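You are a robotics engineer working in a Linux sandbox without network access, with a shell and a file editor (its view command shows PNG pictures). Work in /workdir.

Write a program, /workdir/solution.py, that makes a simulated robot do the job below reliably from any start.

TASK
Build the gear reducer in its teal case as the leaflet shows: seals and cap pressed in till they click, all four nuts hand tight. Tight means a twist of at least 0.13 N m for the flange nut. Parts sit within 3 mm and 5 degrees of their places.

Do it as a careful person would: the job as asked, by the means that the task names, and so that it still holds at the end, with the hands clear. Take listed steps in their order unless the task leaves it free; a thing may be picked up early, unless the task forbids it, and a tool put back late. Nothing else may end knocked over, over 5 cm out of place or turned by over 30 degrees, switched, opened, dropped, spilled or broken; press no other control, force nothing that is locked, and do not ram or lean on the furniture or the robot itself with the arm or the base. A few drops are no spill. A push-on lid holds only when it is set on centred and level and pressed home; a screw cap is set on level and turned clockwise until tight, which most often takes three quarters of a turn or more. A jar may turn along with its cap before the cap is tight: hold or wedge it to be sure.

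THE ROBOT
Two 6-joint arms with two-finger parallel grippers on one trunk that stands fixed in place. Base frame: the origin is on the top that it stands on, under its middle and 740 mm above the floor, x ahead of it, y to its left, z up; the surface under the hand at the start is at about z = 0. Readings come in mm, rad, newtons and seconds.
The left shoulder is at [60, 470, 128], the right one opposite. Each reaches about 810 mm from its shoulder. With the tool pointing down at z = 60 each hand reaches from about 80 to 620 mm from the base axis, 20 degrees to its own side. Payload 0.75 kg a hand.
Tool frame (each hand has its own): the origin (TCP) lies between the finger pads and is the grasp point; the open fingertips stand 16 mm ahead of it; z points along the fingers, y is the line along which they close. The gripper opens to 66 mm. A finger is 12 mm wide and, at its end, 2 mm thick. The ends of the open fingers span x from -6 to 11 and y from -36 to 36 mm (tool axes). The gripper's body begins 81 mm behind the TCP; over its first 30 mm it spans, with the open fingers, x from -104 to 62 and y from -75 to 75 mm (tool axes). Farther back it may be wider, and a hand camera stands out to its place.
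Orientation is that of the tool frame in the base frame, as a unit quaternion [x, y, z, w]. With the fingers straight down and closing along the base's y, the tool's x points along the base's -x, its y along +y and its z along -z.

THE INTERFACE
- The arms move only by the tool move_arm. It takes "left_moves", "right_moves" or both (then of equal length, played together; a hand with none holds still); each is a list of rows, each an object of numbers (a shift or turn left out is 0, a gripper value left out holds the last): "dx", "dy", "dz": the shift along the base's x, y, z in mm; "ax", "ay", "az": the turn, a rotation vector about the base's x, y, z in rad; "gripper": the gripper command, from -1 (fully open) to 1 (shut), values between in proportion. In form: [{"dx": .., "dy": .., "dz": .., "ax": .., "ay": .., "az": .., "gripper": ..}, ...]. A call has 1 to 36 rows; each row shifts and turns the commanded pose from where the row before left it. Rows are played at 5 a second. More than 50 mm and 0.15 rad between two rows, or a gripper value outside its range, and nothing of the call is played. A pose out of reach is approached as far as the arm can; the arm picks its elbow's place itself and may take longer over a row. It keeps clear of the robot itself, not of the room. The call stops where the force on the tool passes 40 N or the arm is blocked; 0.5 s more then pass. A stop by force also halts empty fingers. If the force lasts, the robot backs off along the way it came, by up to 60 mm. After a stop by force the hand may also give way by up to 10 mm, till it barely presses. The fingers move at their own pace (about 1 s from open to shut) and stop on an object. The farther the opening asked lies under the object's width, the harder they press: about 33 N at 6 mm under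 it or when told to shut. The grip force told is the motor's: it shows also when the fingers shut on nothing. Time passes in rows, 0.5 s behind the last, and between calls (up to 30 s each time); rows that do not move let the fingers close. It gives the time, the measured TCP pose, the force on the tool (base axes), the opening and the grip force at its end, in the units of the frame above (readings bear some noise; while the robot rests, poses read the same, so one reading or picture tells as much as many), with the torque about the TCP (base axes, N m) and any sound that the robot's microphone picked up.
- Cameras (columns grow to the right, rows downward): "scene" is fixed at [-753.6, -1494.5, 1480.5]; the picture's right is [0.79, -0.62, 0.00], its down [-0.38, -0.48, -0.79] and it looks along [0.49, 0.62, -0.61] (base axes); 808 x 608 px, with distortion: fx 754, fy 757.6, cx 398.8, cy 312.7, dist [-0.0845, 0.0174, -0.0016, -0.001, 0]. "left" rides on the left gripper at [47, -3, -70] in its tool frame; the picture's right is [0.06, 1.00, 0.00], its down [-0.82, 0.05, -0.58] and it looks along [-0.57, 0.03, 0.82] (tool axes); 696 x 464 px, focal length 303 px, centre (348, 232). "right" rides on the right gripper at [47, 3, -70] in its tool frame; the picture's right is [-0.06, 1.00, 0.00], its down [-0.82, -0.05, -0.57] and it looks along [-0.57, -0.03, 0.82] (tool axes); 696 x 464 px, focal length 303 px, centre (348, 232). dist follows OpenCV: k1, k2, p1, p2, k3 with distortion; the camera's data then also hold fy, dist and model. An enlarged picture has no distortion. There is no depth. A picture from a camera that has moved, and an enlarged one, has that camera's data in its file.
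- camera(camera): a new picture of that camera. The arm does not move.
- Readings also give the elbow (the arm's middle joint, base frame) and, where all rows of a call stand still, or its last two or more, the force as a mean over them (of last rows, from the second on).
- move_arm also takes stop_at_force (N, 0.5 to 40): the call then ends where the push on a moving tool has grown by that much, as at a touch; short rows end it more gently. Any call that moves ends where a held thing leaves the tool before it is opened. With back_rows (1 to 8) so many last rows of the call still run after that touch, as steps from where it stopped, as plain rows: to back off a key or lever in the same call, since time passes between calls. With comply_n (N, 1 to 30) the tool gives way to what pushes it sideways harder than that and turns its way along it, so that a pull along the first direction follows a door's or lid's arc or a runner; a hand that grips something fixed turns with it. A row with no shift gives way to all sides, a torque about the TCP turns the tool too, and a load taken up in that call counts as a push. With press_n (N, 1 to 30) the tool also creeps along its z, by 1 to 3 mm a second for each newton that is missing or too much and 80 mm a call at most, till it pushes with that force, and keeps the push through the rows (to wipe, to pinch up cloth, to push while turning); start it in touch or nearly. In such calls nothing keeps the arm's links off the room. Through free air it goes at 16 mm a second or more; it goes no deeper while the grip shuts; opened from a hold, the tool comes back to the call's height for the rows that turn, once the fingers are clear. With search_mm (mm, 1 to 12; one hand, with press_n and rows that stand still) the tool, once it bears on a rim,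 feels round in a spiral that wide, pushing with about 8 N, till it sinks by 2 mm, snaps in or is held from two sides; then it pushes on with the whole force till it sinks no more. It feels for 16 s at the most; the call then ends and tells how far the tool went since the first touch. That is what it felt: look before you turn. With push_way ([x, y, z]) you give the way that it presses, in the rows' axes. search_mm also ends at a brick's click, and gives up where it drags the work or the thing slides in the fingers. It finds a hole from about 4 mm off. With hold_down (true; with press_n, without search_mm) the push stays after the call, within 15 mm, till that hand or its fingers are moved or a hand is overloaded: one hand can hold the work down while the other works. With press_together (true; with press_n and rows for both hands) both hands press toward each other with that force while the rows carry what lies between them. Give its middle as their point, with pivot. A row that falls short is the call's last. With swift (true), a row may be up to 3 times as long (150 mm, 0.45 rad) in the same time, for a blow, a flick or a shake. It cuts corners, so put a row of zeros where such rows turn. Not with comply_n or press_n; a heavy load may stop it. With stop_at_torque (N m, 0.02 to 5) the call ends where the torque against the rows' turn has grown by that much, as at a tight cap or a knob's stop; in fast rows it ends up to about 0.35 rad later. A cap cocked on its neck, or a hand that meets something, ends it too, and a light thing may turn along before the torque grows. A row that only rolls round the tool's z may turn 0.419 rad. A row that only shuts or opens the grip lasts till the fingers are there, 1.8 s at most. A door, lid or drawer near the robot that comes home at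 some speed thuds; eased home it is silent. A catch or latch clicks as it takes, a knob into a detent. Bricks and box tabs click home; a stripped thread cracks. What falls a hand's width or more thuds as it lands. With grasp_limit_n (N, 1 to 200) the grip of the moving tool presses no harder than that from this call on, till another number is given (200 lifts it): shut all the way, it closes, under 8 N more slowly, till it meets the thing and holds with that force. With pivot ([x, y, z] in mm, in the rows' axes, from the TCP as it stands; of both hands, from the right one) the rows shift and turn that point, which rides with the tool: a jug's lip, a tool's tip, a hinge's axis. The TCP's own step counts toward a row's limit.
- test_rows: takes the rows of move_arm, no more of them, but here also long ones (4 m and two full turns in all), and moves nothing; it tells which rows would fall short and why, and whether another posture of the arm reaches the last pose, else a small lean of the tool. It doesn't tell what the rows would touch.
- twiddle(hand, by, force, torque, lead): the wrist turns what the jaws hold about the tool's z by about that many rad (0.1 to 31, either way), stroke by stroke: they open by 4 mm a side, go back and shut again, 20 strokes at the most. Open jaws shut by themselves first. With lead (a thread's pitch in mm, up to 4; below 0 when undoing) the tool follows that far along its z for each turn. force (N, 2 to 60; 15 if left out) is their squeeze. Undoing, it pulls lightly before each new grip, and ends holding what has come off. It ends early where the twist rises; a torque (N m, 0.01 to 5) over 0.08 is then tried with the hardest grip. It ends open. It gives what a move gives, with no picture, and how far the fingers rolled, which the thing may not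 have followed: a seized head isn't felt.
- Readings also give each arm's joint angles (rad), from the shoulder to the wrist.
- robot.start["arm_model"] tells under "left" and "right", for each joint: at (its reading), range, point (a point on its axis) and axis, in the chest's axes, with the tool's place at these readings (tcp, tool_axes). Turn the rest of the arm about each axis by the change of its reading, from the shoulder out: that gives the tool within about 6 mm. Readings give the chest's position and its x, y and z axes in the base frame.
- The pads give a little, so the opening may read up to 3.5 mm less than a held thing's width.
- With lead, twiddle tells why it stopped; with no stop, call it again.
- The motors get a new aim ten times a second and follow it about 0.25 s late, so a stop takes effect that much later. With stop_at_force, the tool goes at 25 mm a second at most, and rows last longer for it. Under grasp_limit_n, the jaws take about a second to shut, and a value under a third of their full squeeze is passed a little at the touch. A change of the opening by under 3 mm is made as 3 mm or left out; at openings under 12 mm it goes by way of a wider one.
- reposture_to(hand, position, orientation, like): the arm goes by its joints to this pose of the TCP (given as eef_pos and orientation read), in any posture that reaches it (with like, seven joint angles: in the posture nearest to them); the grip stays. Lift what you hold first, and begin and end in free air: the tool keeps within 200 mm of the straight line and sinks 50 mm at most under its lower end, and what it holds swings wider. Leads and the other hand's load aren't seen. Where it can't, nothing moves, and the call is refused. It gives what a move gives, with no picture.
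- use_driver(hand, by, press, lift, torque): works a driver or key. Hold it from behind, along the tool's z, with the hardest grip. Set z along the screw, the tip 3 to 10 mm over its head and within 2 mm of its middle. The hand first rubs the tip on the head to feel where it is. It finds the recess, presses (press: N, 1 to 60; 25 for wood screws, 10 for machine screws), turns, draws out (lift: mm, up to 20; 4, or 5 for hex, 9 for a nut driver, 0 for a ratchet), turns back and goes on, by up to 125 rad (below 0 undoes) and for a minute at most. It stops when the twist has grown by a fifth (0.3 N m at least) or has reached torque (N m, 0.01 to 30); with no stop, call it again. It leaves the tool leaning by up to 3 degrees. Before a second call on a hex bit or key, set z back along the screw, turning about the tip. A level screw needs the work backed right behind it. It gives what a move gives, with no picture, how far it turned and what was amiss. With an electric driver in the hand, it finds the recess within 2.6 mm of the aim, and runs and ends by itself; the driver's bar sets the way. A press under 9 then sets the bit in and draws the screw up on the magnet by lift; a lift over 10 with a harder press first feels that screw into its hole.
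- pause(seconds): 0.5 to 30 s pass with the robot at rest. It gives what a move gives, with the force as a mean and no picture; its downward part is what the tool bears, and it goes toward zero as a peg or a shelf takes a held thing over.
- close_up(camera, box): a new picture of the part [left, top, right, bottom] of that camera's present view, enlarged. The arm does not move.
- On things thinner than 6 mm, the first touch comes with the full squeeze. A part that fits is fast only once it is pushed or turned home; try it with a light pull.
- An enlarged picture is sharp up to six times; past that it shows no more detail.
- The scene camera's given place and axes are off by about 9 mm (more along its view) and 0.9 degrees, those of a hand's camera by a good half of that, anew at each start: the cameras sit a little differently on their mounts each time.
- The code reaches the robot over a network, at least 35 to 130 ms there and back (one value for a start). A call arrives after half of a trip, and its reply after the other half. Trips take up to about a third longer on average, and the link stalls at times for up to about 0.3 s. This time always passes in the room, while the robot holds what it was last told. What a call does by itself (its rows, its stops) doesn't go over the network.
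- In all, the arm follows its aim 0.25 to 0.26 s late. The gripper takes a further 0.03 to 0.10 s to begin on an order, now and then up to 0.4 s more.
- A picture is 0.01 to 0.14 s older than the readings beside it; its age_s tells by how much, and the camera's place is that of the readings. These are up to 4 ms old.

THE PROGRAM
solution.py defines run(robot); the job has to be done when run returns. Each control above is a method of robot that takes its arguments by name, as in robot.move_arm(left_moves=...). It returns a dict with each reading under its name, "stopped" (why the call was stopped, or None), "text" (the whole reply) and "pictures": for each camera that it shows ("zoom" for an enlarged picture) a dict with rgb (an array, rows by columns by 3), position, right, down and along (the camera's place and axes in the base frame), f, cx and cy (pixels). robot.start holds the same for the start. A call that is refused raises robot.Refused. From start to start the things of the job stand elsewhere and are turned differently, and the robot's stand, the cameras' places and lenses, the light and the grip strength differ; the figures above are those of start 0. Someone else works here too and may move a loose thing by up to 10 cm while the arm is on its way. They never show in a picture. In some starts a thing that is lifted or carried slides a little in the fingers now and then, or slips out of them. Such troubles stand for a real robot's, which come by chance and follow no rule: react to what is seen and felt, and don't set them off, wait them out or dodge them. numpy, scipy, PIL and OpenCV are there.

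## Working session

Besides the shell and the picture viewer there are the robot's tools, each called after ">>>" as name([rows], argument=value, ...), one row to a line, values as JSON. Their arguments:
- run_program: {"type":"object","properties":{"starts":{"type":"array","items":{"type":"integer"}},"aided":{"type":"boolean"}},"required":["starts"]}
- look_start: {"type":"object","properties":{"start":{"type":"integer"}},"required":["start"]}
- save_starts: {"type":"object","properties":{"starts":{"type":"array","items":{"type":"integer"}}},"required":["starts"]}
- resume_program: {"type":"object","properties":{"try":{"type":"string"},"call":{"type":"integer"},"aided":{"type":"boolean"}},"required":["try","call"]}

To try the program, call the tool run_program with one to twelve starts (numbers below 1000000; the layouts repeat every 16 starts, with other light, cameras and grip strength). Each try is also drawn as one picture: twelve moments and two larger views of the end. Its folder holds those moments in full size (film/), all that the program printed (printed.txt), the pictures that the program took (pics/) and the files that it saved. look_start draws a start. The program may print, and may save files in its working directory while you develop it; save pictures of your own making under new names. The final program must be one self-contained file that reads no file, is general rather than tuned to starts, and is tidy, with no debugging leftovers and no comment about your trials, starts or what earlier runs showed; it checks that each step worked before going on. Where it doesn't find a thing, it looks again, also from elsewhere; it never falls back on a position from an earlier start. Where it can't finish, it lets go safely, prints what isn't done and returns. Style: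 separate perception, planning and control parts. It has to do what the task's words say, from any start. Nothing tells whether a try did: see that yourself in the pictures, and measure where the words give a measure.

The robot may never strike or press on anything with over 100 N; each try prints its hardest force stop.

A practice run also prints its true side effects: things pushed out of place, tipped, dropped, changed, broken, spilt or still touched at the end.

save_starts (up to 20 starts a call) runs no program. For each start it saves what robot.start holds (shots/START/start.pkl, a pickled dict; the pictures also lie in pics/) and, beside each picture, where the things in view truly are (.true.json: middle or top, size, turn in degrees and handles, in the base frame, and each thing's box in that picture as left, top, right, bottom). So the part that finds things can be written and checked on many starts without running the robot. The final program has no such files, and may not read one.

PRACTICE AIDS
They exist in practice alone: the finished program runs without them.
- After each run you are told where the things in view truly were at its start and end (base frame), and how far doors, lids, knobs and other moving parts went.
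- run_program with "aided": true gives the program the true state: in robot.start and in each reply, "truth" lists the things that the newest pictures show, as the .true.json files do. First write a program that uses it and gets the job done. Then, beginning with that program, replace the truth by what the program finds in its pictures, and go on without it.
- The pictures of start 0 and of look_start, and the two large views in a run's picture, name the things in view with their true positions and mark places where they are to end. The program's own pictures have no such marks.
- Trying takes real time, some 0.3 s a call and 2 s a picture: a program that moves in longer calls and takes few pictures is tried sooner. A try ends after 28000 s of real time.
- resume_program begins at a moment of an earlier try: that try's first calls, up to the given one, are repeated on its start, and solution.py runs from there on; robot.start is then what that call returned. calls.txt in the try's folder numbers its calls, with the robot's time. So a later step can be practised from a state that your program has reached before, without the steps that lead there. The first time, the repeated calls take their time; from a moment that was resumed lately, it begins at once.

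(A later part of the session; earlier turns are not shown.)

>>> run_program(starts=[1016,1017,1018,1019,1020,1021,1022,1023,1024,1025,1026,1027])

```text
start 1016: the program ran to its end; ended at 2183 s after 1265 calls; force stops 0; side effects: none; picture: runs/056_start1016/film.png
truly, at the start (base frame, mm): small ball bearing middle [165.0, -11.0, 6.0], turned -40.0 degrees; small ball bearing middle [98.0, -147.0, 6.0], turned -32.0 degrees; large ball bearing middle [540.0, -413.0, 6.0], turned -62.0 degrees; small ball bearing middle [92.0, -326.0, 6.0], turned 73.0 degrees; small ball bearing middle [513.0, -149.0, 6.0], turned -35.0 degrees; large ball bearing middle [324.0, -404.0, 6.0], turned 20.0 degrees; hollow output shaft middle [407.0, -468.0, 44.0], turned -108.0 degrees; input pinion shaft middle [456.0, -282.0, 52.0], turned -55.0 degrees; layshaft gear middle [638.0, -332.0, 34.0], turned 23.0 degrees; bronze output wheel middle [258.0, 148.0, 13.0], turned -178.0 degrees; spacer sleeve middle [227.0, -48.0, 8.0], turned 70.0 degrees; green gasket middle [305.0, 344.0, 11.0], turned -90.0 degrees; gear case cover middle [475.0, 251.0, 12.0], turned -90.0 degrees; small oil seal middle [264.0, 24.0, 4.0], turned 40.0 degrees; blind cap middle [264.0, -110.0, 4.0], turned 3.0 degrees; large oil seal middle [327.0, -217.0, 4.0], turned 26.0 degrees
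truly, at the end (base frame, mm): hollow output shaft middle [410.0, -70.0, 62.0], turned -57.0 degrees; input pinion shaft middle [410.0, 36.0, 70.0], turned -22.0 degrees; green gasket middle [410.0, -24.0, 69.0], turned -90.0 degrees; gear case cover middle [410.0, -24.0, 81.0], turned -90.0 degrees; small oil seal middle [411.0, 36.0, 91.0], turned 52.0 degrees; blind cap middle [410.0, -12.0, 91.0], turned -7.0 degrees; large oil seal middle [410.0, -70.0, 92.0], turned 36.0 degrees; flange nut middle [359.0, 32.0, 90.0], turned 147.0 degrees; flange nut middle [346.0, -70.0, 90.0], turned -101.0 degrees; flange nut middle [461.0, 32.0, 90.0], turned 72.0 degrees; flange nut middle [474.0, -70.0, 90.0], turned -51.0 degrees; torch middle [670.0, 420.0, 22.0], turned -65.0 degrees
cover: the cover is not where it was
built

start 1017: the program ran to its end; ended at 2183 s after 1265 calls; force stops 0; side effects: none; picture: runs/056_start1017/film.png
truly, at the start (base frame, mm): small ball bearing middle [261.0, -149.0, 6.0], turned -80.0 degrees; small ball bearing middle [242.0, -260.0, 6.0], turned -97.0 degrees; large ball bearing middle [368.0, -388.0, 6.0], turned -123.0 degrees; small ball bearing middle [232.0, -29.0, 6.0], turned -4.0 degrees; small ball bearing middle [586.0, -246.0, 6.0], turned 68.0 degrees; large ball bearing middle [149.0, -312.0, 6.0], turned -144.0 degrees; hollow output shaft middle [188.0, -171.0, 44.0], turned 94.0 degrees; input pinion shaft middle [83.0, -139.0, 52.0], turned 153.0 degrees; layshaft gear middle [574.0, -376.0, 34.0], turned 11.0 degrees; bronze output wheel middle [221.0, 192.0, 13.0], turned -102.0 degrees; spacer sleeve middle [228.0, 102.0, 8.0], turned -2.0 degrees; green gasket middle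 [255.0, 394.0, 11.0], turned -90.0 degrees; gear case cover middle [425.0, 301.0, 12.0], turned -90.0 degrees; small oil seal middle [100.0, -57.0, 4.0], turned 158.0 degrees; blind cap middle [334.0, -174.0, 4.0], turned -160.0 degrees; large oil seal middle [214.0, -407.0, 4.0], turned 90.0 degrees
truly, at the end (base frame, mm): hollow output shaft middle [360.0, -20.0, 62.0], turned 81.0 degrees; input pinion shaft middle [360.0, 86.0, 70.0], turned -170.0 degrees; green gasket middle [360.0, 26.0, 69.0], turned -90.0 degrees; gear case cover middle [360.0, 26.0, 81.0], turned -90.0 degrees; small oil seal middle [360.0, 86.0, 91.0], turned 179.0 degrees; blind cap middle [360.0, 38.0, 91.0], turned -154.0 degrees; large oil seal middle [360.0, -20.0, 92.0], turned -161.0 degrees; flange nut middle [309.0, 82.0, 90.0], turned 42.0 degrees; flange nut middle [296.0, -20.0, 90.0], turned -77.0 degrees; flange nut middle [411.0, 82.0, 90.0], turned 162.0 degrees; flange nut middle [424.0, -20.0, 90.0], turned 151.0 degrees; torch middle [620.0, 470.0, 22.0], turned -65.0 degrees
pinion's bearing in the case: the small bearing is not where it was
built

start 1018: the program ran to its end; ended at 2105 s after 1214 calls; force stops 0; side effects: red gasket broken; picture: runs/056_start1018/film.png
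truly, at the start (base frame, mm): small ball bearing middle [302.0, -362.0, 6.0], turned -40.0 degrees; small ball bearing middle [174.0, 53.0, 6.0], turned -71.0 degrees; large ball bearing middle [376.0, -296.0, 6.0], turned 154.0 degrees; small ball bearing middle [470.0, 136.0, 6.0], turned 164.0 degrees; small ball bearing middle [81.0, -101.0, 6.0], turned -52.0 degrees; large ball bearing middle [470.0, -79.0, 6.0], turned -20.0 degrees; hollow output shaft middle [555.0, -256.0, 44.0], turned -179.0 degrees; input pinion shaft middle [218.0, -83.0, 52.0], turned 158.0 degrees; layshaft gear middle [506.0, -370.0, 34.0], turned -10.0 degrees; bronze output wheel middle [127.0, 208.0, 13.0], turned 16.0 degrees; spacer sleeve middle [274.0, 250.0, 8.0], turned 170.0 degrees; green gasket middle [255.0, 394.0, 11.0], turned -90.0 degrees; gear case cover middle [425.0, 301.0, 12.0], turned -90.0 degrees; small oil seal middle [173.0, -161.0, 4.0], turned -116.0 degrees; blind cap middle [323.0, -149.0, 4.0], turned -161.0 degrees; large oil seal middle [89.0, -292.0, 4.0], turned -65.0 degrees
truly, at the end (base frame, mm): hollow output shaft middle [360.0, -20.0, 62.0], turned -139.0 degrees; input pinion shaft middle [360.0, 86.0, 70.0], turned -173.0 degrees; green gasket middle [361.0, 26.0, 69.0], turned -90.0 degrees; gear case cover middle [360.0, 26.0, 81.0], turned -90.0 degrees; small oil seal middle [360.0, 86.0, 91.0], turned -86.0 degrees; blind cap middle [360.0, 38.0, 91.0], turned -150.0 degrees; large oil seal middle [360.0, -20.0, 92.0], turned -85.0 degrees; flange nut middle [309.0, 82.0, 90.0], turned 131.0 degrees; flange nut middle [411.0, 82.0, 90.0], turned -68.0 degrees; flange nut middle [296.0, -20.0, 90.0], turned 139.0 degrees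; flange nut middle [424.0, -20.0, 90.0], turned -27.0 degrees; torch middle [620.0, 470.0, 22.0], turned -65.0 degrees
pinion's bearing in the case: the small bearing is not in its place
built

start 1019: the program ran to its end; ended at 2227 s after 1353 calls; force stops 0; side effects: none; picture: runs/056_start1019/film.png
truly, at the start (base frame, mm): small ball bearing middle [251.0, 49.0, 6.0], turned -124.0 degrees; small ball bearing middle [314.0, -217.0, 6.0], turned -145.0 degrees; large ball bearing middle [346.0, -329.0, 6.0], turned 149.0 degrees; small ball bearing middle [271.0, -133.0, 6.0], turned 121.0 degrees; small ball bearing middle [93.0, -255.0, 6.0], turned -54.0 degrees; large ball bearing middle [215.0, -393.0, 6.0], turned -60.0 degrees; hollow output shaft middle [637.0, -304.0, 44.0], turned -59.0 degrees; input pinion shaft middle [420.0, -249.0, 52.0], turned -61.0 degrees; layshaft gear middle [437.0, -439.0, 34.0], turned 15.0 degrees; bronze output wheel middle [270.0, 166.0, 13.0], turned -89.0 degrees; spacer sleeve middle [107.0, 10.0, 8.0], turned 160.0 degrees; green gasket middle [305.0, 344.0, 11.0], turned -90.0 degrees; gear case cover middle [475.0, 251.0, 12.0], turned -90.0 degrees; small oil seal middle [123.0, -114.0, 4.0], turned 109.0 degrees; blind cap middle [155.0, -185.0, 4.0], turned -114.0 degrees; large oil seal middle [167.0, -296.0, 4.0], turned -67.0 degrees
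truly, at the end (base frame, mm): hollow output shaft middle [410.0, -70.0, 62.0], turned -38.0 degrees; input pinion shaft middle [410.0, 36.0, 70.0], turned -22.0 degrees; green gasket middle [410.0, -24.0, 69.0], turned -90.0 degrees; gear case cover middle [410.0, -24.0, 81.0], turned -90.0 degrees; small oil seal middle [411.0, 36.0, 91.0], turned 139.0 degrees; blind cap middle [410.0, -12.0, 91.0], turned -134.0 degrees; large oil seal middle [410.0, -70.0, 92.0], turned -78.0 degrees; flange nut middle [346.0, -70.0, 90.0], turned -147.0 degrees; flange nut middle [359.0, 32.0, 90.0], turned -18.0 degrees; flange nut middle [474.0, -70.0, 90.0], turned -36.0 degrees; flange nut middle [461.0, 32.0, 90.0], turned -26.0 degrees; torch middle [670.0, 420.0, 22.0], turned -65.0 degrees
nut 4: the left hand has lost its part
built

start 1020: the program ran to its end; ended at 2239 s after 1431 calls; force stops 0; side effects: none; picture: runs/056_start1020/film.png
truly, at the start (base frame, mm): small ball bearing middle [352.0, -295.0, 6.0], turned 10.0 degrees; small ball bearing middle [417.0, -485.0, 6.0], turned -38.0 degrees; large ball bearing middle [161.0, -320.0, 6.0], turned -104.0 degrees; small ball bearing middle [228.0, -110.0, 6.0], turned 89.0 degrees; small ball bearing middle [231.0, -461.0, 6.0], turned 71.0 degrees; large ball bearing middle [411.0, -208.0, 6.0], turned -164.0 degrees; hollow output shaft middle [515.0, -158.0, 44.0], turned 22.0 degrees; input pinion shaft middle [635.0, -330.0, 52.0], turned -12.0 degrees; layshaft gear middle [500.0, -368.0, 38.0], turned -90.0 degrees; bronze output wheel middle [317.0, 172.0, 13.0], turned -88.0 degrees; spacer sleeve middle [131.0, 46.0, 8.0], turned -96.0 degrees; green gasket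 middle [305.0, 344.0, 11.0], turned -90.0 degrees; gear case cover middle [475.0, 251.0, 12.0], turned -90.0 degrees; small oil seal middle [272.0, -370.0, 4.0], turned 37.0 degrees; blind cap middle [425.0, -362.0, 4.0], turned -90.0 degrees; large oil seal middle [345.0, -411.0, 4.0], turned -175.0 degrees
truly, at the end (base frame, mm): hollow output shaft middle [410.0, -70.0, 62.0], turned 44.0 degrees; input pinion shaft middle [410.0, 36.0, 70.0], turned 25.0 degrees; green gasket middle [410.0, -24.0, 69.0], turned -90.0 degrees; gear case cover middle [410.0, -24.0, 81.0], turned -90.0 degrees; small oil seal middle [410.0, 36.0, 90.0], turned 68.0 degrees; blind cap middle [410.0, -12.0, 91.0], turned -59.0 degrees; large oil seal middle [410.0, -70.0, 92.0], turned -135.0 degrees; flange nut middle [474.0, -70.0, 90.0], turned -63.0 degrees; flange nut middle [359.0, 32.0, 90.0], turned 104.0 degrees; flange nut middle [461.0, 32.0, 90.0], turned -152.0 degrees; flange nut middle [346.0, -70.0, 90.0], turned -41.0 degrees; torch middle [670.0, 420.0, 22.0], turned -65.0 degrees
large bearing in the cover: the large bearing is not where it was
built

start 1021: the program ran to its end; ended at 1136 s after 855 calls; force stops 0; side effects: none; picture: runs/056_start1021/film.png
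truly, at the start (base frame, mm): small ball bearing middle [92.0, -56.0, 6.0], turned -115.0 degrees; small ball bearing middle [181.0, -78.0, 6.0], turned 28.0 degrees; large ball bearing middle [188.0, -251.0, 6.0], turned -34.0 degrees; small ball bearing middle [469.0, -103.0, 6.0], turned -37.0 degrees; small ball bearing middle [245.0, -77.0, 6.0], turned 126.0 degrees; large ball bearing middle [433.0, -464.0, 6.0], turned 66.0 degrees; hollow output shaft middle [459.0, 80.0, 44.0], turned -26.0 degrees; input pinion shaft middle [183.0, -404.0, 52.0], turned 129.0 degrees; layshaft gear middle [328.0, -421.0, 34.0], turned 115.0 degrees; bronze output wheel middle [117.0, 108.0, 13.0], turned -28.0 degrees; spacer sleeve middle [231.0, 141.0, 8.0], turned -77.0 degrees; green gasket middle [255.0, 344.0, 11.0], turned -90.0 degrees; gear case cover middle [425.0, 251.0, 12.0], turned -90.0 degrees; small oil seal middle [392.0, -257.0, 4.0], turned -152.0 degrees; blind cap middle [319.0, -302.0, 4.0], turned 150.0 degrees; large oil seal middle [577.0, -324.0, 4.0], turned -17.0 degrees
truly, at the end (base frame, mm): large ball bearing middle [360.0, -70.0, 82.0], turned -44.0 degrees; small ball bearing middle [360.0, -13.0, 81.0], turned -157.0 degrees; hollow output shaft middle [360.0, -70.0, 62.0], turned -37.0 degrees; input pinion shaft middle [360.0, 36.0, 70.0], turned -66.0 degrees; layshaft gear middle [360.0, -12.0, 52.0], turned 177.0 degrees; green gasket middle [360.0, -25.0, 69.0], turned -90.0 degrees; gear case cover middle [360.0, -25.0, 81.0], turned -90.0 degrees; small oil seal middle [392.0, -257.0, 4.0], turned -152.0 degrees; blind cap middle [319.0, -302.0, 4.0], turned 150.0 degrees; large oil seal middle [577.0, -324.0, 4.0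], turned -17.0 degrees; flange nut middle [322.0, -195.0, 6.0], turned 30.0 degrees; flange nut middle [168.0, 1.0, 6.0], turned -99.0 degrees; flange nut middle [215.0, -336.0, 6.0], turned -6.0 degrees; flange nut middle [233.0, 47.0, 6.0], turned 28.0 degrees; torch middle [620.0, 420.0, 22.0], turned -65.0 degrees
pinion's bearing in the case: the small bearing is not where it was
pinion's bearing in the cover: no small bearing is within reach
pinion's bearing in the cover: the small bearing is not where it was
Stopped: the small bearing could not be fitted pinion's bearing in the cover

start 1022: the program ran to its end; ended at 2018 s after 1186 calls; force stops 0; side effects: none; picture: runs/056_start1022/film.png
truly, at the start (base frame, mm): small ball bearing middle [183.0, -428.0, 6.0], turned -13.0 degrees; small ball bearing middle [159.0, -217.0, 6.0], turned 14.0 degrees; large ball bearing middle [151.0, -148.0, 6.0], turned -61.0 degrees; small ball bearing middle [239.0, -128.0, 6.0], turned 121.0 degrees; small ball bearing middle [276.0, -286.0, 6.0], turned 2.0 degrees; large ball bearing middle [356.0, -237.0, 6.0], turned -146.0 degrees; hollow output shaft middle [66.0, -224.0, 44.0], turned 117.0 degrees; input pinion shaft middle [271.0, -208.0, 52.0], turned -92.0 degrees; layshaft gear middle [582.0, -330.0, 34.0], turned -22.0 degrees; bronze output wheel middle [203.0, 144.0, 13.0], turned -91.0 degrees; spacer sleeve middle [80.0, 23.0, 8.0], turned 158.0 degrees; green gasket middle [255.0, 344.0, 11.0], turned -90.0 degrees; gear case cover middle [425.0, 251.0, 12.0], turned -90.0 degrees; small oil seal middle [345.0, -343.0, 4.0], turned 78.0 degrees; blind cap middle [354.0, -422.0, 4.0], turned 130.0 degrees; large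 oil seal middle [63.0, -331.0, 4.0], turned 89.0 degrees
truly, at the end (base frame, mm): hollow output shaft middle [360.0, -70.0, 62.0], turned 77.0 degrees; input pinion shaft middle [360.0, 36.0, 70.0], turned -81.0 degrees; green gasket middle [359.0, -24.0, 69.0], turned -90.0 degrees; gear case cover middle [360.0, -24.0, 81.0], turned -90.0 degrees; small oil seal middle [361.0, 36.0, 91.0], turned 119.0 degrees; blind cap middle [360.0, -12.0, 91.0], turned -179.0 degrees; large oil seal middle [360.0, -70.0, 92.0], turned 111.0 degrees; flange nut middle [411.0, 32.0, 90.0], turned -69.0 degrees; flange nut middle [424.0, -70.0, 90.0], turned 92.0 degrees; flange nut middle [309.0, 32.0, 90.0], turned -80.0 degrees; flange nut middle [296.0, -70.0, 90.0], turned 40.0 degrees; torch middle [620.0, 420.0, 22.0], turned -65.0 degrees
cover: the left hand has lost its part
cover: the cover is not where it was
built

start 1023: the program ran to its end; ended at 2181 s after 1334 calls; force stops 0; side effects: none; picture: runs/056_start1023/film.png
truly, at the start (base frame, mm): small ball bearing middle [183.0, -83.0, 6.0], turned -151.0 degrees; small ball bearing middle [267.0, -201.0, 6.0], turned -72.0 degrees; large ball bearing middle [62.0, -137.0, 6.0], turned 52.0 degrees; small ball bearing middle [363.0, -268.0, 6.0], turned -11.0 degrees; small ball bearing middle [258.0, -408.0, 6.0], turned -158.0 degrees; large ball bearing middle [188.0, -284.0, 6.0], turned -82.0 degrees; hollow output shaft middle [356.0, -378.0, 44.0], turned 175.0 degrees; input pinion shaft middle [182.0, -196.0, 52.0], turned 4.0 degrees; layshaft gear middle [608.0, -396.0, 34.0], turned 37.0 degrees; bronze output wheel middle [232.0, 208.0, 13.0], turned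 -163.0 degrees; spacer sleeve middle [197.0, 20.0, 8.0], turned 23.0 degrees; green gasket middle [252.0, 395.0, 11.0], turned -91.0 degrees; gear case cover middle [421.0, 305.0, 12.0], turned -90.0 degrees; small oil seal middle [330.0, -201.0, 4.0], turned 76.0 degrees; blind cap middle [111.0, -27.0, 4.0], turned -43.0 degrees; large oil seal middle [552.0, -281.0, 4.0], turned -162.0 degrees
truly, at the end (base frame, mm): hollow output shaft middle [360.0, -20.0, 62.0], turned -144.0 degrees; input pinion shaft middle [360.0, 86.0, 70.0], turned 3.0 degrees; green gasket middle [360.0, 26.0, 69.0], turned -90.0 degrees; gear case cover middle [361.0, 26.0, 81.0], turned -90.0 degrees; small oil seal middle [361.0, 86.0, 91.0], turned 87.0 degrees; blind cap middle [361.0, 38.0, 91.0], turned -48.0 degrees; large oil seal middle [361.0, -20.0, 92.0], turned -122.0 degrees; flange nut middle [309.0, 82.0, 90.0], turned -19.0 degrees; flange nut middle [411.0, 82.0, 90.0], turned 52.0 degrees; flange nut middle [296.0, -20.0, 90.0], turned 8.0 degrees; flange nut middle [424.0, -20.0, 90.0], turned 156.0 degrees; torch middle [620.0, 470.0, 22.0], turned -65.0 degrees
pinion's bearing in the case: the right hand has lost its part
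built

start 1024: the program ran to its end; ended at 1993 s after 1217 calls; force stops 0; side effects: none; picture: runs/056_start1024/film.png
truly, at the start (base frame, mm): small ball bearing middle [320.0, -500.0, 6.0], turned 29.0 degrees; small ball bearing middle [129.0, -61.0, 6.0], turned 150.0 degrees; large ball bearing middle [55.0, -235.0, 6.0], turned 141.0 degrees; small ball bearing middle [335.0, -432.0, 6.0], turned 106.0 degrees; small ball bearing middle [476.0, -429.0, 6.0], turned -178.0 degrees; large ball bearing middle [297.0, -250.0, 6.0], turned 170.0 degrees; hollow output shaft middle [386.0, -248.0, 44.0], turned -135.0 degrees; input pinion shaft middle [422.0, -361.0, 52.0], turned 72.0 degrees; layshaft gear middle [606.0, -290.0, 34.0], turned -9.0 degrees; bronze output wheel middle [259.0, 90.0, 13.0], turned 167.0 degrees; spacer sleeve middle [314.0, 197.0, 8.0], turned -45.0 degrees; green gasket middle [305.0, 344.0, 11.0], turned -90.0 degrees; gear case cover middle [475.0, 251.0, 12.0], turned -90.0 degrees; small oil seal middle [233.0, -8.0, 4.0], turned 39.0 degrees; blind cap middle [387.0, -166.0, 4.0], turned -168.0 degrees; large oil seal middle [330.0, -339.0, 4.0], turned -169.0 degrees
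truly, at the end (base frame, mm): hollow output shaft middle [410.0, -70.0, 62.0], turned -115.0 degrees; input pinion shaft middle [410.0, 36.0, 70.0], turned 124.0 degrees; green gasket middle [410.0, -24.0, 69.0], turned -90.0 degrees; gear case cover middle [411.0, -24.0, 81.0], turned -90.0 degrees; small oil seal middle [411.0, 36.0, 91.0], turned 60.0 degrees; blind cap middle [411.0, -12.0, 91.0], turned 152.0 degrees; large oil seal middle [411.0, -70.0, 92.0], turned -149.0 degrees; flange nut middle [359.0, 32.0, 90.0], turned 171.0 degrees; flange nut middle [474.0, -70.0, 90.0], turned 80.0 degrees; flange nut middle [461.0, 32.0, 90.0], turned -152.0 degrees; flange nut middle [346.0, -70.0, 90.0], turned 31.0 degrees; torch middle [670.0, 420.0, 22.0], turned -65.0 degrees
built

start 1025: the program ran to its end; ended at 2504 s after 1656 calls; force stops 0; side effects: none; picture: runs/056_start1025/film.png
truly, at the start (base frame, mm): small ball bearing middle [91.0, -186.0, 6.0], turned 10.0 degrees; large ball bearing middle [189.0, -414.0, 6.0], turned -106.0 degrees; small ball bearing middle [231.0, 17.0, 6.0], turned -39.0 degrees; small ball bearing middle [77.0, -124.0, 6.0], turned -49.0 degrees; large ball bearing middle [297.0, -187.0, 6.0], turned 86.0 degrees; hollow output shaft middle [264.0, -429.0, 44.0], turned 69.0 degrees; input pinion shaft middle [577.0, -307.0, 52.0], turned 108.0 degrees; layshaft gear middle [415.0, -478.0, 34.0], turned 163.0 degrees; bronze output wheel middle [181.0, 151.0, 13.0], turned -154.0 degrees; spacer sleeve middle [231.0, -53.0, 8.0], turned -171.0 degrees; green gasket middle [305.0, 344.0, 11.0], turned -90.0 degrees; gear case cover middle [475.0, 251.0, 12.0], turned -90.0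 degrees; small oil seal middle [299.0, -252.0, 4.0], turned -109.0 degrees; blind cap middle [393.0, -191.0, 4.0], turned 27.0 degrees; large oil seal middle [417.0, -311.0, 4.0], turned 18.0 degrees; flange nut middle [107.0, 3.0, 6.0], turned 139.0 degrees
truly, at the end (base frame, mm): hollow output shaft middle [410.0, -70.0, 62.0], turned 105.0 degrees; input pinion shaft middle [410.0, 36.0, 70.0], turned 160.0 degrees; green gasket middle [410.0, -24.0, 69.0], turned -90.0 degrees; gear case cover middle [410.0, -24.0, 81.0], turned -90.0 degrees; small oil seal middle [410.0, 36.0, 91.0], turned -96.0 degrees; blind cap middle [410.0, -12.0, 91.0], turned 39.0 degrees; large oil seal middle [410.0, -70.0, 92.0], turned 49.0 degrees; flange nut middle [461.0, 32.0, 90.0], turned -113.0 degrees; flange nut middle [359.0, 32.0, 90.0], turned 41.0 degrees; flange nut middle [474.0, -70.0, 90.0], turned -155.0 degrees; flange nut middle [346.0, -70.0, 90.0], turned 138.0 degrees; torch middle [670.0, 420.0, 22.0], turned -65.0 degrees
wheel: the left hand has lost its part
cap: the right hand has lost its part
nut 2: the right hand has lost its part
built

start 1026: the program ran to its end; ended at 2002 s after 1128 calls; force stops 0; side effects: none; picture: runs/056_start1026/film.png
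truly, at the start (base frame, mm): small ball bearing middle [137.0, -189.0, 6.0], turned 155.0 degrees; small ball bearing middle [226.0, -287.0, 6.0], turned -13.0 degrees; small ball bearing middle [258.0, -216.0, 6.0], turned 110.0 degrees; small ball bearing middle [318.0, -273.0, 6.0], turned -172.0 degrees; large ball bearing middle [400.0, -486.0, 6.0], turned 179.0 degrees; hollow output shaft middle [354.0, -197.0, 44.0], turned -2.0 degrees; input pinion shaft middle [277.0, -434.0, 52.0], turned -87.0 degrees; layshaft gear middle [552.0, -464.0, 34.0], turned -164.0 degrees; bronze output wheel middle [164.0, 93.0, 13.0], turned 161.0 degrees; spacer sleeve middle [471.0, 48.0, 8.0], turned 33.0 degrees; green gasket middle [255.0, 344.0, 11.0], turned -90.0 degrees; gear case cover middle [425.0, 251.0, 12.0], turned -90.0 degrees; small oil seal middle [63.0, -225.0, 4.0], turned -101.0 degrees; large oil seal middle [388.0, -365.0, 4.0], turned 33.0 degrees; flange nut middle [248.0, -129.0, 6.0], turned -121.0 degrees; flange nut middle [469.0, -104.0, 6.0], turned -26.0 degrees
truly, at the end (base frame, mm): hollow output shaft middle [360.0, -70.0, 62.0], turned 7.0 degrees; input pinion shaft middle [360.0, 36.0, 70.0], turned -39.0 degrees; green gasket middle [360.0, -24.0, 69.0], turned -90.0 degrees; gear case cover middle [361.0, -24.0, 81.0], turned -90.0 degrees; small oil seal middle [361.0, 36.0, 91.0], turned -127.0 degrees; blind cap middle [360.0, -12.0, 92.0], turned 91.0 degrees; large oil seal middle [361.0, -70.0, 92.0], turned 62.0 degrees; flange nut middle [424.0, -70.0, 90.0], turned -89.0 degrees; flange nut middle [411.0, 32.0, 90.0], turned 95.0 degrees; flange nut middle [309.0, 32.0, 90.0], turned -153.0 degrees; flange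 nut middle [296.0, -70.0, 90.0], turned -79.0 degrees; torch middle [620.0, 420.0, 22.0], turned -65.0 degrees
built

start 1027: the program ran to its end; ended at 2093 s after 1301 calls; force stops 1, the hardest at 42 N; side effects: none; picture: runs/056_start1027/film.png
truly, at the start (base frame, mm): small ball bearing middle [328.0, -431.0, 6.0], turned 147.0 degrees; small ball bearing middle [115.0, -114.0, 6.0], turned -51.0 degrees; large ball bearing middle [47.0, -289.0, 6.0], turned 162.0 degrees; small ball bearing middle [517.0, 3.0, 6.0], turned 107.0 degrees; small ball bearing middle [341.0, -357.0, 6.0], turned 142.0 degrees; large ball bearing middle [221.0, -136.0, 6.0], turned -152.0 degrees; hollow output shaft middle [313.0, -121.0, 44.0], turned -134.0 degrees; input pinion shaft middle [250.0, -347.0, 52.0], turned -72.0 degrees; layshaft gear middle [564.0, -378.0, 27.0], turned -90.0 degrees; bronze output wheel middle [173.0, 72.0, 13.0], turned -171.0 degrees; spacer sleeve middle [406.0, -180.0, 8.0], turned 13.0 degrees; green gasket middle [305.0, 344.0, 11.0], turned -90.0 degrees; gear case cover middle [475.0, 251.0, 12.0], turned -90.0 degrees; small oil seal middle [287.0, -207.0, 4.0], turned -83.0 degrees; blind cap middle [507.0, -468.0, 4.0], turned 171.0 degrees; large oil seal middle [409.0, -448.0, 4.0], turned 58.0 degrees
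truly, at the end (base frame, mm): hollow output shaft middle [410.0, -70.0, 62.0], turned -133.0 degrees; input pinion shaft middle [410.0, 36.0, 70.0], turned -44.0 degrees; green gasket middle [410.0, -24.0, 69.0], turned -90.0 degrees; gear case cover middle [410.0, -24.0, 81.0], turned -90.0 degrees; small oil seal middle [410.0, 36.0, 91.0], turned -73.0 degrees; blind cap middle [410.0, -12.0, 91.0], turned -140.0 degrees; large oil seal middle [410.0, -70.0, 92.0], turned 106.0 degrees; flange nut middle [474.0, -70.0, 90.0], turned 24.0 degrees; flange nut middle [461.0, 32.0, 90.0], turned -11.0 degrees; flange nut middle [346.0, -70.0, 90.0], turned 95.0 degrees; torch middle [670.0, 420.0, 22.0], turned -65.0 degrees
built
```

```bash
cd /workdir; cat dev/k.sh; dev/k.sh 056_start1018 'PLAN|TROUBLE|STALL|WEDGE|STRAY|CHECKPOINT|>>|pinch' 90 | cut -c1-200; ls runs/056_start1018
```

```text
#!/bin/bash
# k.sh run [regex-from] [lines]: the key notes
awk -v p="${2:-.}" '$0~p{f=1} f' /workdir/runs/$1/notes.txt | grep -vE "case seen|stray\?|  (go|low|bear|twist) |turned|pinch|centre|fingers |^ *[0-9]+ +[0-9]+ c[0-9]+ p[0-9]+ case " | head -${3:-80} | sed 's/  */ /g; s/^ *[0-9]* [0-9]* //; s/stopped in row [0-9]* ([a-z]* hand): //; s/; the commanded pose is now the measured one//' | cut -c1-${4:-150}
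c80 p44 CHECKPOINT large bearing in the case 80
c80 p44 PLAN large bearing [ 373.67 -292.98 -0.9 ] right 6 [ 0. 0. 30. 350.] 32 True
c84 p45 sight large bearing 0.82 [-1.64 -0.59 0.28 -0.02 -0.04 0. ]
c87 p46 sight large bearing 0.76 [-0.11 0.05 0.42 -0. -0.02 0. ]
c90 p46 at grasp [ 0.23 -1.76 0.03 -0.31 0.02 0.15]
c91 p46 gripped 11.4 12.47718275575613
c93 p47 in hand 0.82 73 [ 0.45 0.11 0.27 0.27 -0.42 0.09] [-0.23 0.18 0.12 -0.33 -0.67 0.12]
c95 p48 in hand 0.67 59 [-0.05 -0.02 -0.05 0.2 -0.12 0.01] [-0.28 0.16 0.06 -0.13 -0.79 0.13]
c98 p50 in hand 0.68 61 [ 0.12 -0.09 0.16 0.19 0.22 0.03] [-0.16 0.07 0.22 0.06 -0.57 0.15]
c102 p51 ENTERED 0
c105 p52 clings? 0.22
c109 p54 INSPECT large bearing 0.77 115 [ 0.2 0.35 -0.51 0.16 -0.56 0. ]
c109 p54 CHECKPOINT layshaft's bearing in the case 109
c109 p54 PLAN small bearing [171.92 52.27 -0.97] left 0.0 [ 0. 0. 290. 0.] 38 True
c113 p55 sight small bearing 0.84 [-1.29 0.58 0.6 -0.07 -0.05 0. ]
c116 p56 sight small bearing 0.81 [-0.08 -0.12 0.11 -0.07 -0.01 -0.01]
c119 p56 at grasp [ 0.18 0.24 0.65 -0.29 -0.21 0.19]
c120 p56 gripped 33.6 35.0
c122 p57 in hand 0.91 118 [-0.5 -0.22 0. 0.32 -0.75 -0.03] [ 0.56 -0.2 0.43 0.13 -0.22 0.14]
c124 p58 in hand 0.71 93 [-0.61 0.28 1.02 -0.15 -0.58 0.02] [-0.05 0.08 1.45 -0.03 -0.8 0.17]
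c127 p60 in hand 0.84 113 [-0.63 0.23 0.15 -0.11 -1.36 -0. ] [-0.68 0.31 1.6 -0.14 -2.16 0.17]
c131 p61 ENTERED 0
c137 p63 INSPECT small bearing 0.76 114 [ 0.59 -0.62 -1.76 -1.62 2.68 -0.01]
c137 p63 CHECKPOINT pinion's bearing in the case 137
c137 p63 PLAN small bearing [ 78.08 -98.81 -0.85] left 6 [ 0. 0. 260. 0.] 28 True
c140 p64 sight small bearing 0.77 [-0.37 -3.22 1.03 -0.1 -0.03 0. ]
c143 p65 sight small bearing 0.87 [-0.09 0.54 0.78 -0.1 -0.03 0. ]
c147 p65 STALLED [-0.08 0.52 2.1 -0.09 -0.12 -0.35]
c150 p66 sight small bearing 0.85 [-0.02 0.72 -0.04 -0.06 -0.02 0. ]
c154 p66 at grasp [ 0.22 -0.19 1.48 -0.1 0.15 0.28]
c155 p66 gripped 11.0 12.917151540799107
c157 p67 in hand 0.89 78 [-0.23 0.02 0.33 -0.02 -0.69 0.01] [ 0.06 0.03 1.88 -0.14 -0.56 0.62]
c159 p68 in hand 0.69 62 [ 0.15 0.57 -0.08 -0.12 0.68 0. ] [ 0.21 0.61 1.8 -0.25 0.13 0.62]
c162 p70 in hand 0.73 65 [-0.38 0.11 0.58 -0.16 -0.79 0.03] [-0.17 0.72 2.38 -0.41 -0.67 0.64]
c166 p71 ENTERED 0
c169 p72 clings? 0.47
c173 p74 INSPECT small bearing 0.22 33 [ 0.39 0.31 9.93 -15.43 -13.04 0.02]
c177 p76 INSPECT small bearing 0.22 33 [ -0.36 0.82 0.65 -10.1 -13.81 0.01]
c181 p78 INSPECT small bearing 0.19 28 [ 0.22 0.11 10.65 -18.33 4.94 0. ]
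c181 p78 TROUBLE Missing('the small bearing is not in its place')
c185 p80 >> None heard: thud
c221 p104 STOCK [('cover', [419.0, 314.0, -1.0], [0.98, 0.83]), ('gasket', [251.0, 421.0, 10.0], [0.99, 0.96]), ('wheel', [123.0, 207.0, 1.0], [0.98, 
c221 p104 PLAN small bearing [256.27 285.68 -0.95] left 6 [ 0. 0. 290. 0.] 30 True
c225 p105 sight small bearing 0.77 [ 0.07 -0.13 -0.24 -0.02 0. 0. ]
c228 p106 sight small bearing 0.83 [-0.09 0.12 0.1 -0.02 -0.01 0. ]
c231 p106 at grasp [-0.09 -1.56 -0.04 -0.55 -0.25 -0.02]
c232 p106 gripped 11.2 12.917151540799107
c234 p107 in hand 0.8 69 [-1.77 0.16 0.44 -0.01 -0.78 0.25] [ 0.01 0.17 0.11 -0.13 -0.21 0.13]
c236 p108 in hand 0.78 69 [ 0.21 0.38 0.34 -0.08 -0.35 -0.03] [ 0.22 0.55 0.45 -0.21 -0.57 0.1 ]
c239 p110 in hand 0.74 64 [-0.84 0.08 0.58 -0.05 -0.91 0.09] [-0.62 0.63 1.03 -0.26 -1.47 0.19]
c243 p111 ENTERED 0
c246 p112 clings? 0.12
c250 p114 INSPECT small bearing 0.74 111 [ 0.29 -0.56 -0.94 -1.6 2.17 0.01]
c250 p114 CHECKPOINT hollow shaft 250
c250 p114 PLAN hollow shaft [ 553.15 -253.31 -0.41] right 0.0 [ 0. 0. 20. 60.] 39 True
c254 p115 sight hollow shaft 0.84 [-0.35 -0.43 -0.57 0.1 -0.19 -0.07]
c257 p116 sight hollow shaft 0.82 [-0.67 -0.09 0.07 0.1 -0.02 0.1 ]
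c261 p116 at grasp [-1.4 -1.88 -6.63 -0.89 1.27 -0.01]
c262 p116 gripped 23.9 24.5
c264 p117 in hand 0.65 94 [ 0.1 0.14 0.26 -0.08 -0.05 -0.03] [-4.18 0.75 -6.16 -0.6 -1.56 -0.02]
c266 p118 in hand 0.81 118 [ 1.11 -0.11 0.11 0.05 0.77 0.03] [-3.07 0.64 -6.05 -0.55 -0.8 0.01]
c269 p120 in hand 0.65 94 [ 0.25 -0.02 0.18 0.14 0. -0.05] [-2.82 0.62 -5.87 -0.41 -0.79 -0.04]
c279 p121 ENTERED 0
c285 p123 INSPECT hollow shaft 0.87 176 [ 0.42 0.46 1.59 0.35 -0.27 -0. ]
c285 p123 CHECKPOINT wheel 285
c287 p124 key 0.07 -84.1
c289 p125 key 0.074 92.1
c291 p126 key 0.056 169.8
c293 p127 key 0.064 57.2
c295 p128 key 0.082 235.3
c297 p129 key 0.35 220.7
c299 p130 key 0.381 220.5
c299 p130 PLAN wheel [122.74 207.46 1.06] left 0.0 [-4. 0. 40. 40.] 32 True
c303 p131 sight wheel 0.65 [-1.22 0.73 0.87 0.06 -0.03 0.63]
c306 p132 sight wheel 0.66 [-0. -0.46 -0.43 -0.12 -0.08 0.2 ]
c309 p132 at grasp [ 2.06 1.09 -0.6 0.11 -0.1 -0.3 ]
c310 p132 gripped 38.6 38.4
c312 p133 in hand 0.69 200 [-0.27 -0.18 0.61 0.22 -0.21 0.04] [ 1.46 -0.2 -0.21 0.34 0.06 -0.26]
c314 p134 in hand 0.75 220 [-0.4 -0.29 -0.2 -0.15 0.18 0.21] [ 1.06 -0.48 -0.41 0.18 0.24 -0.05]
c317 p136 in hand 0.72 212 [ 0.05 -0.06 1.63 0.2 -0.14 -0.03] [ 1.11 -0.55 1.22 0.38 0.1 -0.08]
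c328 p137 ENTERED 0
c334 p139 INSPECT wheel 0.62 202 [-0.53 0.63 1.36 -0.36 0.28 -0.33]
c334 p139 CHECKPOINT sleeve 334
c334 p139 PLAN sleeve [270.46 250.29 -0.7 ] left 0.0 [ 4. 0. 310. 300.] 30 True
c337 p140 sight sleeve 0.99 [-0.46 -0.2 -1.43 -0.04 0. 0. ]
c340 p141 sight sleeve 0.98 [-0.02 0.36 0.29 -0.08 -0. 0.01]
c343 p141 at grasp [-0.47 -0.98 -0.24 -0.17 0.08 0.16]
c344 p141 gripped 30.8 32.2
c346 p142 in hand 0.98 92 [-0.51 -0.17 0.27 0.03 -0.53 -0.02] [-0.3 -0.15 -0.4 -0.14 -0.46 0.04]
c348 p143 in hand 0.97 91 [ 0.71 0.27 0.03 -0.12 0.35 0.03] [ 0.41 0.12 -0.37 -0.26 -0.12 0.07]
cal.pkl
calls.txt
ck_1004.pkl
ck_109.pkl
ck_1119.pkl
ck_137.pkl
ck_250.pkl
ck_285.pkl
ck_334.pkl
ck_362.pkl
ck_397.pkl
ck_431.pkl
ck_482.pkl
ck_517.pkl
ck_566.pkl
ck_606.pkl
ck_636.pkl
ck_679.pkl
ck_720.pkl
ck_762.pkl
ck_80.pkl
ck_848.pkl
film
film.png
fits.pkl
notes.txt
pics
printed.txt
replies.txt
solution.py
views.pkl
```

View /workdir/runs/056_start1018/film.png

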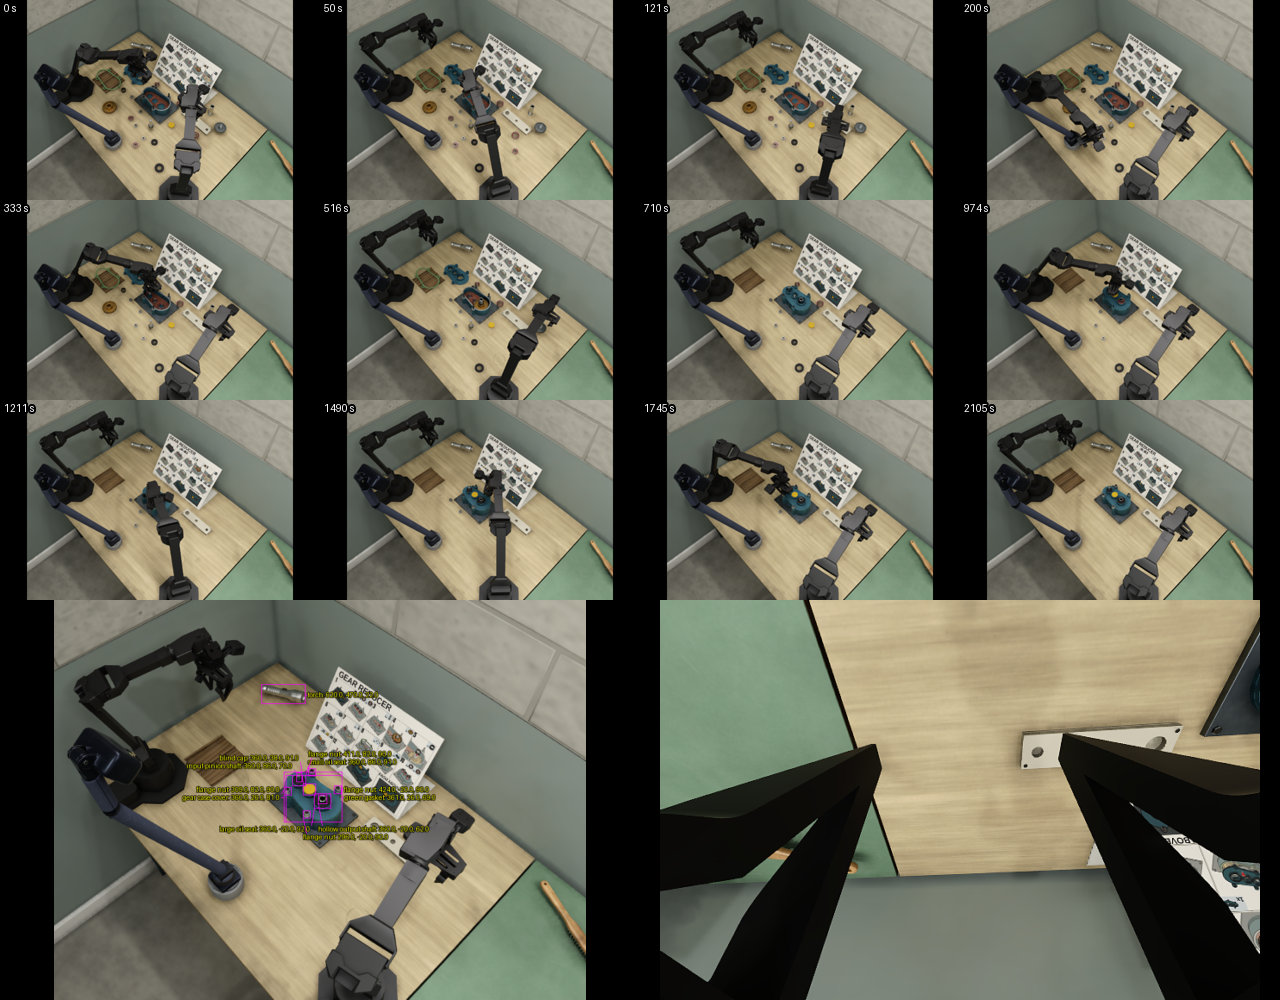

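```bash
cd /workdir; awk '/CHECKPOINT gasket/{f=1} /CHECKPOINT large bearing in the cover/{f=0} f' runs/056_start1018/notes.txt | cut -c6-190 | grep -v "case seen"; for d in runs/056*; do echo $d $(grep pinch $d/notes.txt | awk '{printf "%s/%s ", $7, $8}'); done
```

```text
 600 c431 p166 CHECKPOINT gasket 431
 600 c431 p166 PLAN gasket [250.68 421.25   9.59] left 0 [  4.     0.   -82.75 -82.75] 23 True
 606 c434 p167 sight gasket 0.86 [-0.1   0.25 -1.78 -0.26 -0.05  0.11]
 608 c437 p168 sight gasket 0.89 [ 0.    0.39 -0.2  -0.08 -0.09 -0.04]
 614 c441 p168 at grasp [-0.44 -0.96  1.19 -0.33  0.11 -0.13]
 616 c443 p168 pinch 0.3 8.0 0.1
 618 c445 p168 pinch 0.3 7.8 0.1
 620 c447 p168 pinch 0.3 7.6 0.2
 622 c449 p168 pinch 0.3 7.4 1.6
 622 c449 p168 gripped 7.4 7.5
 624 c451 p169 in hand 0.79 115 [ 0.9  -0.27  2.43 -2.63  0.06  0.02] [ 1.09 -0.26  1.16 -2.97  0.15  0.53]
 630 c453 p170 in hand 0.79 118 [-0.03  0.19  1.41 -1.02 -0.03  0.15] [ 1.06 -0.08  2.57 -3.99  0.12  0.68]
 632 c455 p171    go 53.5 [0. 0.] [ 0.53  0.02 54.    0.35  0.83 -0.02] [ 1.1 -0.7  0.6]
 632 c456 p172 in hand 0.78 115 [-0.22  0.17  0.13 -0.1   0.11 -0.1 ] [ 0.84  0.09  2.7  -4.09  0.23  0.58]
 634 c458 p173    go 46.5 [0. 0.] [ 1.01  0.94 44.34  0.41  0.11  0.27] [ 4.7 -5.2  1. ]
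 635 c459 p173    go 44.1 [0. 0.] [-0.28  1.36 44.62  0.15  0.01 -0.16] [ 0.3 -0.8 -1.4]
 637 c460 p173    go 38.1 [0. 0.] [ 0.54 -1.06 40.62 -0.48 -0.34 -0.2 ] [ 4.1 -5.3  1.8]
 637 c461 p174 in hand 0.79 117 [ 0.15 -0.13 -0.45 -0.17 -0.03 -0.05] [ 0.99 -0.04  2.25 -4.26  0.21  0.53]
 637 c461 p174 centre 0 1.164420437034954 41.068827940899155
 638 c462 p174    go 44.7 [0. 0.] [ 1.33 -2.02 51.33 -0.95 -0.87 -0.16] [-1.2  0.6 -1.2]
 640 c463 p174    go 38.7 [0. 0.] [-2.59  1.16 33.58 -0.03  0.33 -0.11] [ 4.9 -5.1  1. ]
 640 c464 p175 in hand 0.85 129 [ 0.32 -0.02  0.95 -0.44 -0.68  0.32] [ 1.3  -0.06  3.21 -4.71 -0.48  0.82]
 640 c464 p175 centre 1 3.7047764314603495 32.61381196025408
 642 c465 p175    go 44.1 [0. 0.] [-1.76  1.17 40.65  0.2   0.38 -0.02] [-4.7  5.1 -1.4]
 643 c466 p175    go 38.1 [0. 0.] [ 1.18  1.3  36.89  0.17 -0.35  0.28] [ 0.7 -0.6  1.3]
 643 c467 p176 in hand 0.84 128 [-0.01  0.01  0.2  -0.1   0.18 -0.1 ] [ 1.29 -0.05  3.41 -4.81 -0.3   0.73]
 643 c467 p176 centre 2 2.372644435976952 36.69206714190321
 645 c468 p176    go 44.0 [0. 0.] [ 1.43 -0.65 43.72  0.1  -0.19  0.15] [-4.7  5.  -1.6]
 646 c469 p176    go 38.0 [0. 0.] [-1.48  1.98 28.25  0.86  1.    0.08] [ 4.1 -4.3  1.7]
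 646 c470 p177 in hand 0.4 62 [-1.57  1.55  8.92 -1.56  0.74 -0.05] [-0.28  1.5  12.33 -6.37  0.45  0.71]
 646 c470 p177 centre 3 2.6004950815545986 28.251654858361448
 649 c471 p177    go 44.0 [0. 0.] [-3.05  0.68 42.7   0.52  1.12 -0.07] [-5.9  5.2 -1.7]
 650 c472 p177    go 38.0 [0. 0.] [-1.15  1.31 33.53  0.79  0.57 -0.24] [ 0.7 -2.3  1.2]
 650 c473 p178 in hand 0.39 57 [-2.61  0.24 -2.55  0.13 -0.13 -0.44] [-1.32  0.18  0.86 -4.68 -0.41  0.29]
 650 c473 p178 centre 4 2.1711589965766835 33.52592877583649
 653 c474 p178    go 44.0 [0. 0.] [-2.2  -1.09 42.54  0.62  0.22 -0.35] [-1.9 -1.3  0.9]
 654 c475 p178    go 38.0 [0. 0.] [-0.21  0.3  30.92  0.72  0.33 -0.01] [ 0.9 -3.9  2.2]
 654 c476 p179 in hand 0.44 68 [-0.44  0.04  0.21 -0.56 -0.97  0.04] [ 0.85 -0.02  3.62 -5.38 -1.26  0.73]
 654 c476 p179 centre 5 0.2883552299201814 30.723304505928667
 661 c482 p181 INSPECT gasket 0.83 195 [ 0.62 -0.43 -0.02  0.28 -0.22  0.04]
 661 c482 p181 CHECKPOINT cover 482
 661 c482 p181 PLAN cover [419.24 314.05  -1.21] left 0.0 [  0.   0. -90. -90.] 38 True
 666 c485 p182 sight cover 0.76 [ 0.46  0.12 -1.46 -0.4  -0.08 -0.02]
 668 c488 p183 sight cover 0.78 [-0.13 -0.19 -0.48 -0.13  0.04  0.02]
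 674 c492 p183 at grasp [-1.11  1.4  -0.27  0.16  0.09 -0.33]
 676 c493 p183 gripped 45.8 45.6
 677 c495 p184 in hand 0.72 196 [-0.71 -0.62 -0.16  0.08 -0.19 -0.17] [-1.92 -0.62 -0.84  0.06 -0.27 -0.51]
 683 c497 p185 in hand 0.7 192 [ 0.47  0.03  0.02 -0.19  0.16  0.06] [-1.44 -0.59 -0.82 -0.13 -0.11 -0.45]
 685 c499 p186    go 49.5 [0. 0.] [-2.8   1.84 46.53  0.51  0.68  0.15] [ 4.3 -6.6 -2.5]
 685 c500 p187 in hand 0.71 194 [-0.08  0.2   0.37  0.02 -0.09 -0.05] [-1.52 -0.39 -0.46 -0.11 -0.2  -0.5 ]
 687 c502 p188    go 42.5 [0. 0.] [-0.07  1.76 42.04  0.18  0.33 -0.35] [ 4.  -6.  -2.3]
 688 c503 p188    go 37.5 [0. 0.] [ 0.37  1.44 37.26  0.16 -0.02  0.23] [ 4.  -5.6 -2.6]
 690 c504 p188    low 30.0 [0. 0.] [-0.44  1.08 30.41 -0.   -0.01  0.14] [ 3.4 -6.  -3.3] -1.0
 693 c506 p188    low 9.5 [0. 0.] [-0.55  0.6   8.89 -0.77 -0.87  0.06] [ 6.2 -7.3 -3.2] -0.9
 697 c509 p188    low 2.0 [0. 0.] [-0.33  0.56  2.12 -0.79 -1.19  0.06] [ 5.7 -7.  -0.5] 1.8
 700 c511 p188    low 0.0 [0. 0.] [-0.42  0.38 -2.03 -0.78 -0.85 -0.14] [ 7.6 -8.3  3.9] 6.2
 700 c511 p188 ENTERED 0
 706 c517 p190 INSPECT cover 0.72 255 [-0.13  0.39  0.06 -0.22 -0.12  0.12]
runs/056_start1016 7.7/0.1 7.5/1.0 7.5/1.7
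runs/056_start1017 7.4/1.7
runs/056_start1018 8.0/0.1 7.8/0.1 7.6/0.2 7.4/1.6
runs/056_start1019 8.2/0.1 8.2/0.0 8.2/0.1 8.5/0.1 7.5/1.5
runs/056_start1020 8.4/0.1 7.5/1.5
runs/056_start1021 7.6/0.6 7.4/1.2
runs/056_start1022 7.7/0.4 7.5/1.0 7.5/1.6
runs/056_start1023 8.4/0.1 8.6/0.1 7.6/0.6 7.3/1.1 7.3/1.9
runs/056_start1024 8.2/0.1 8.3/0.0 8.8/0.0 7.5/0.0 7.5/1.0 7.5/1.8
runs/056_start1025 8.1/0.0 8.1/0.1 8.1/0.1 8.1/0.0 8.1/0.1 8.1/0.0 8.1/0.2 8.3/0.0 8.3/0.0 8.6/0.1 7.5/0.6 7.3/1.2
runs/056_start1026 8.2/0.1 8.3/0.1 8.8/0.1 7.7/0.2 7.5/0.9 7.4/1.4
runs/056_start1027 8.4/0.0 7.4/1.8
```

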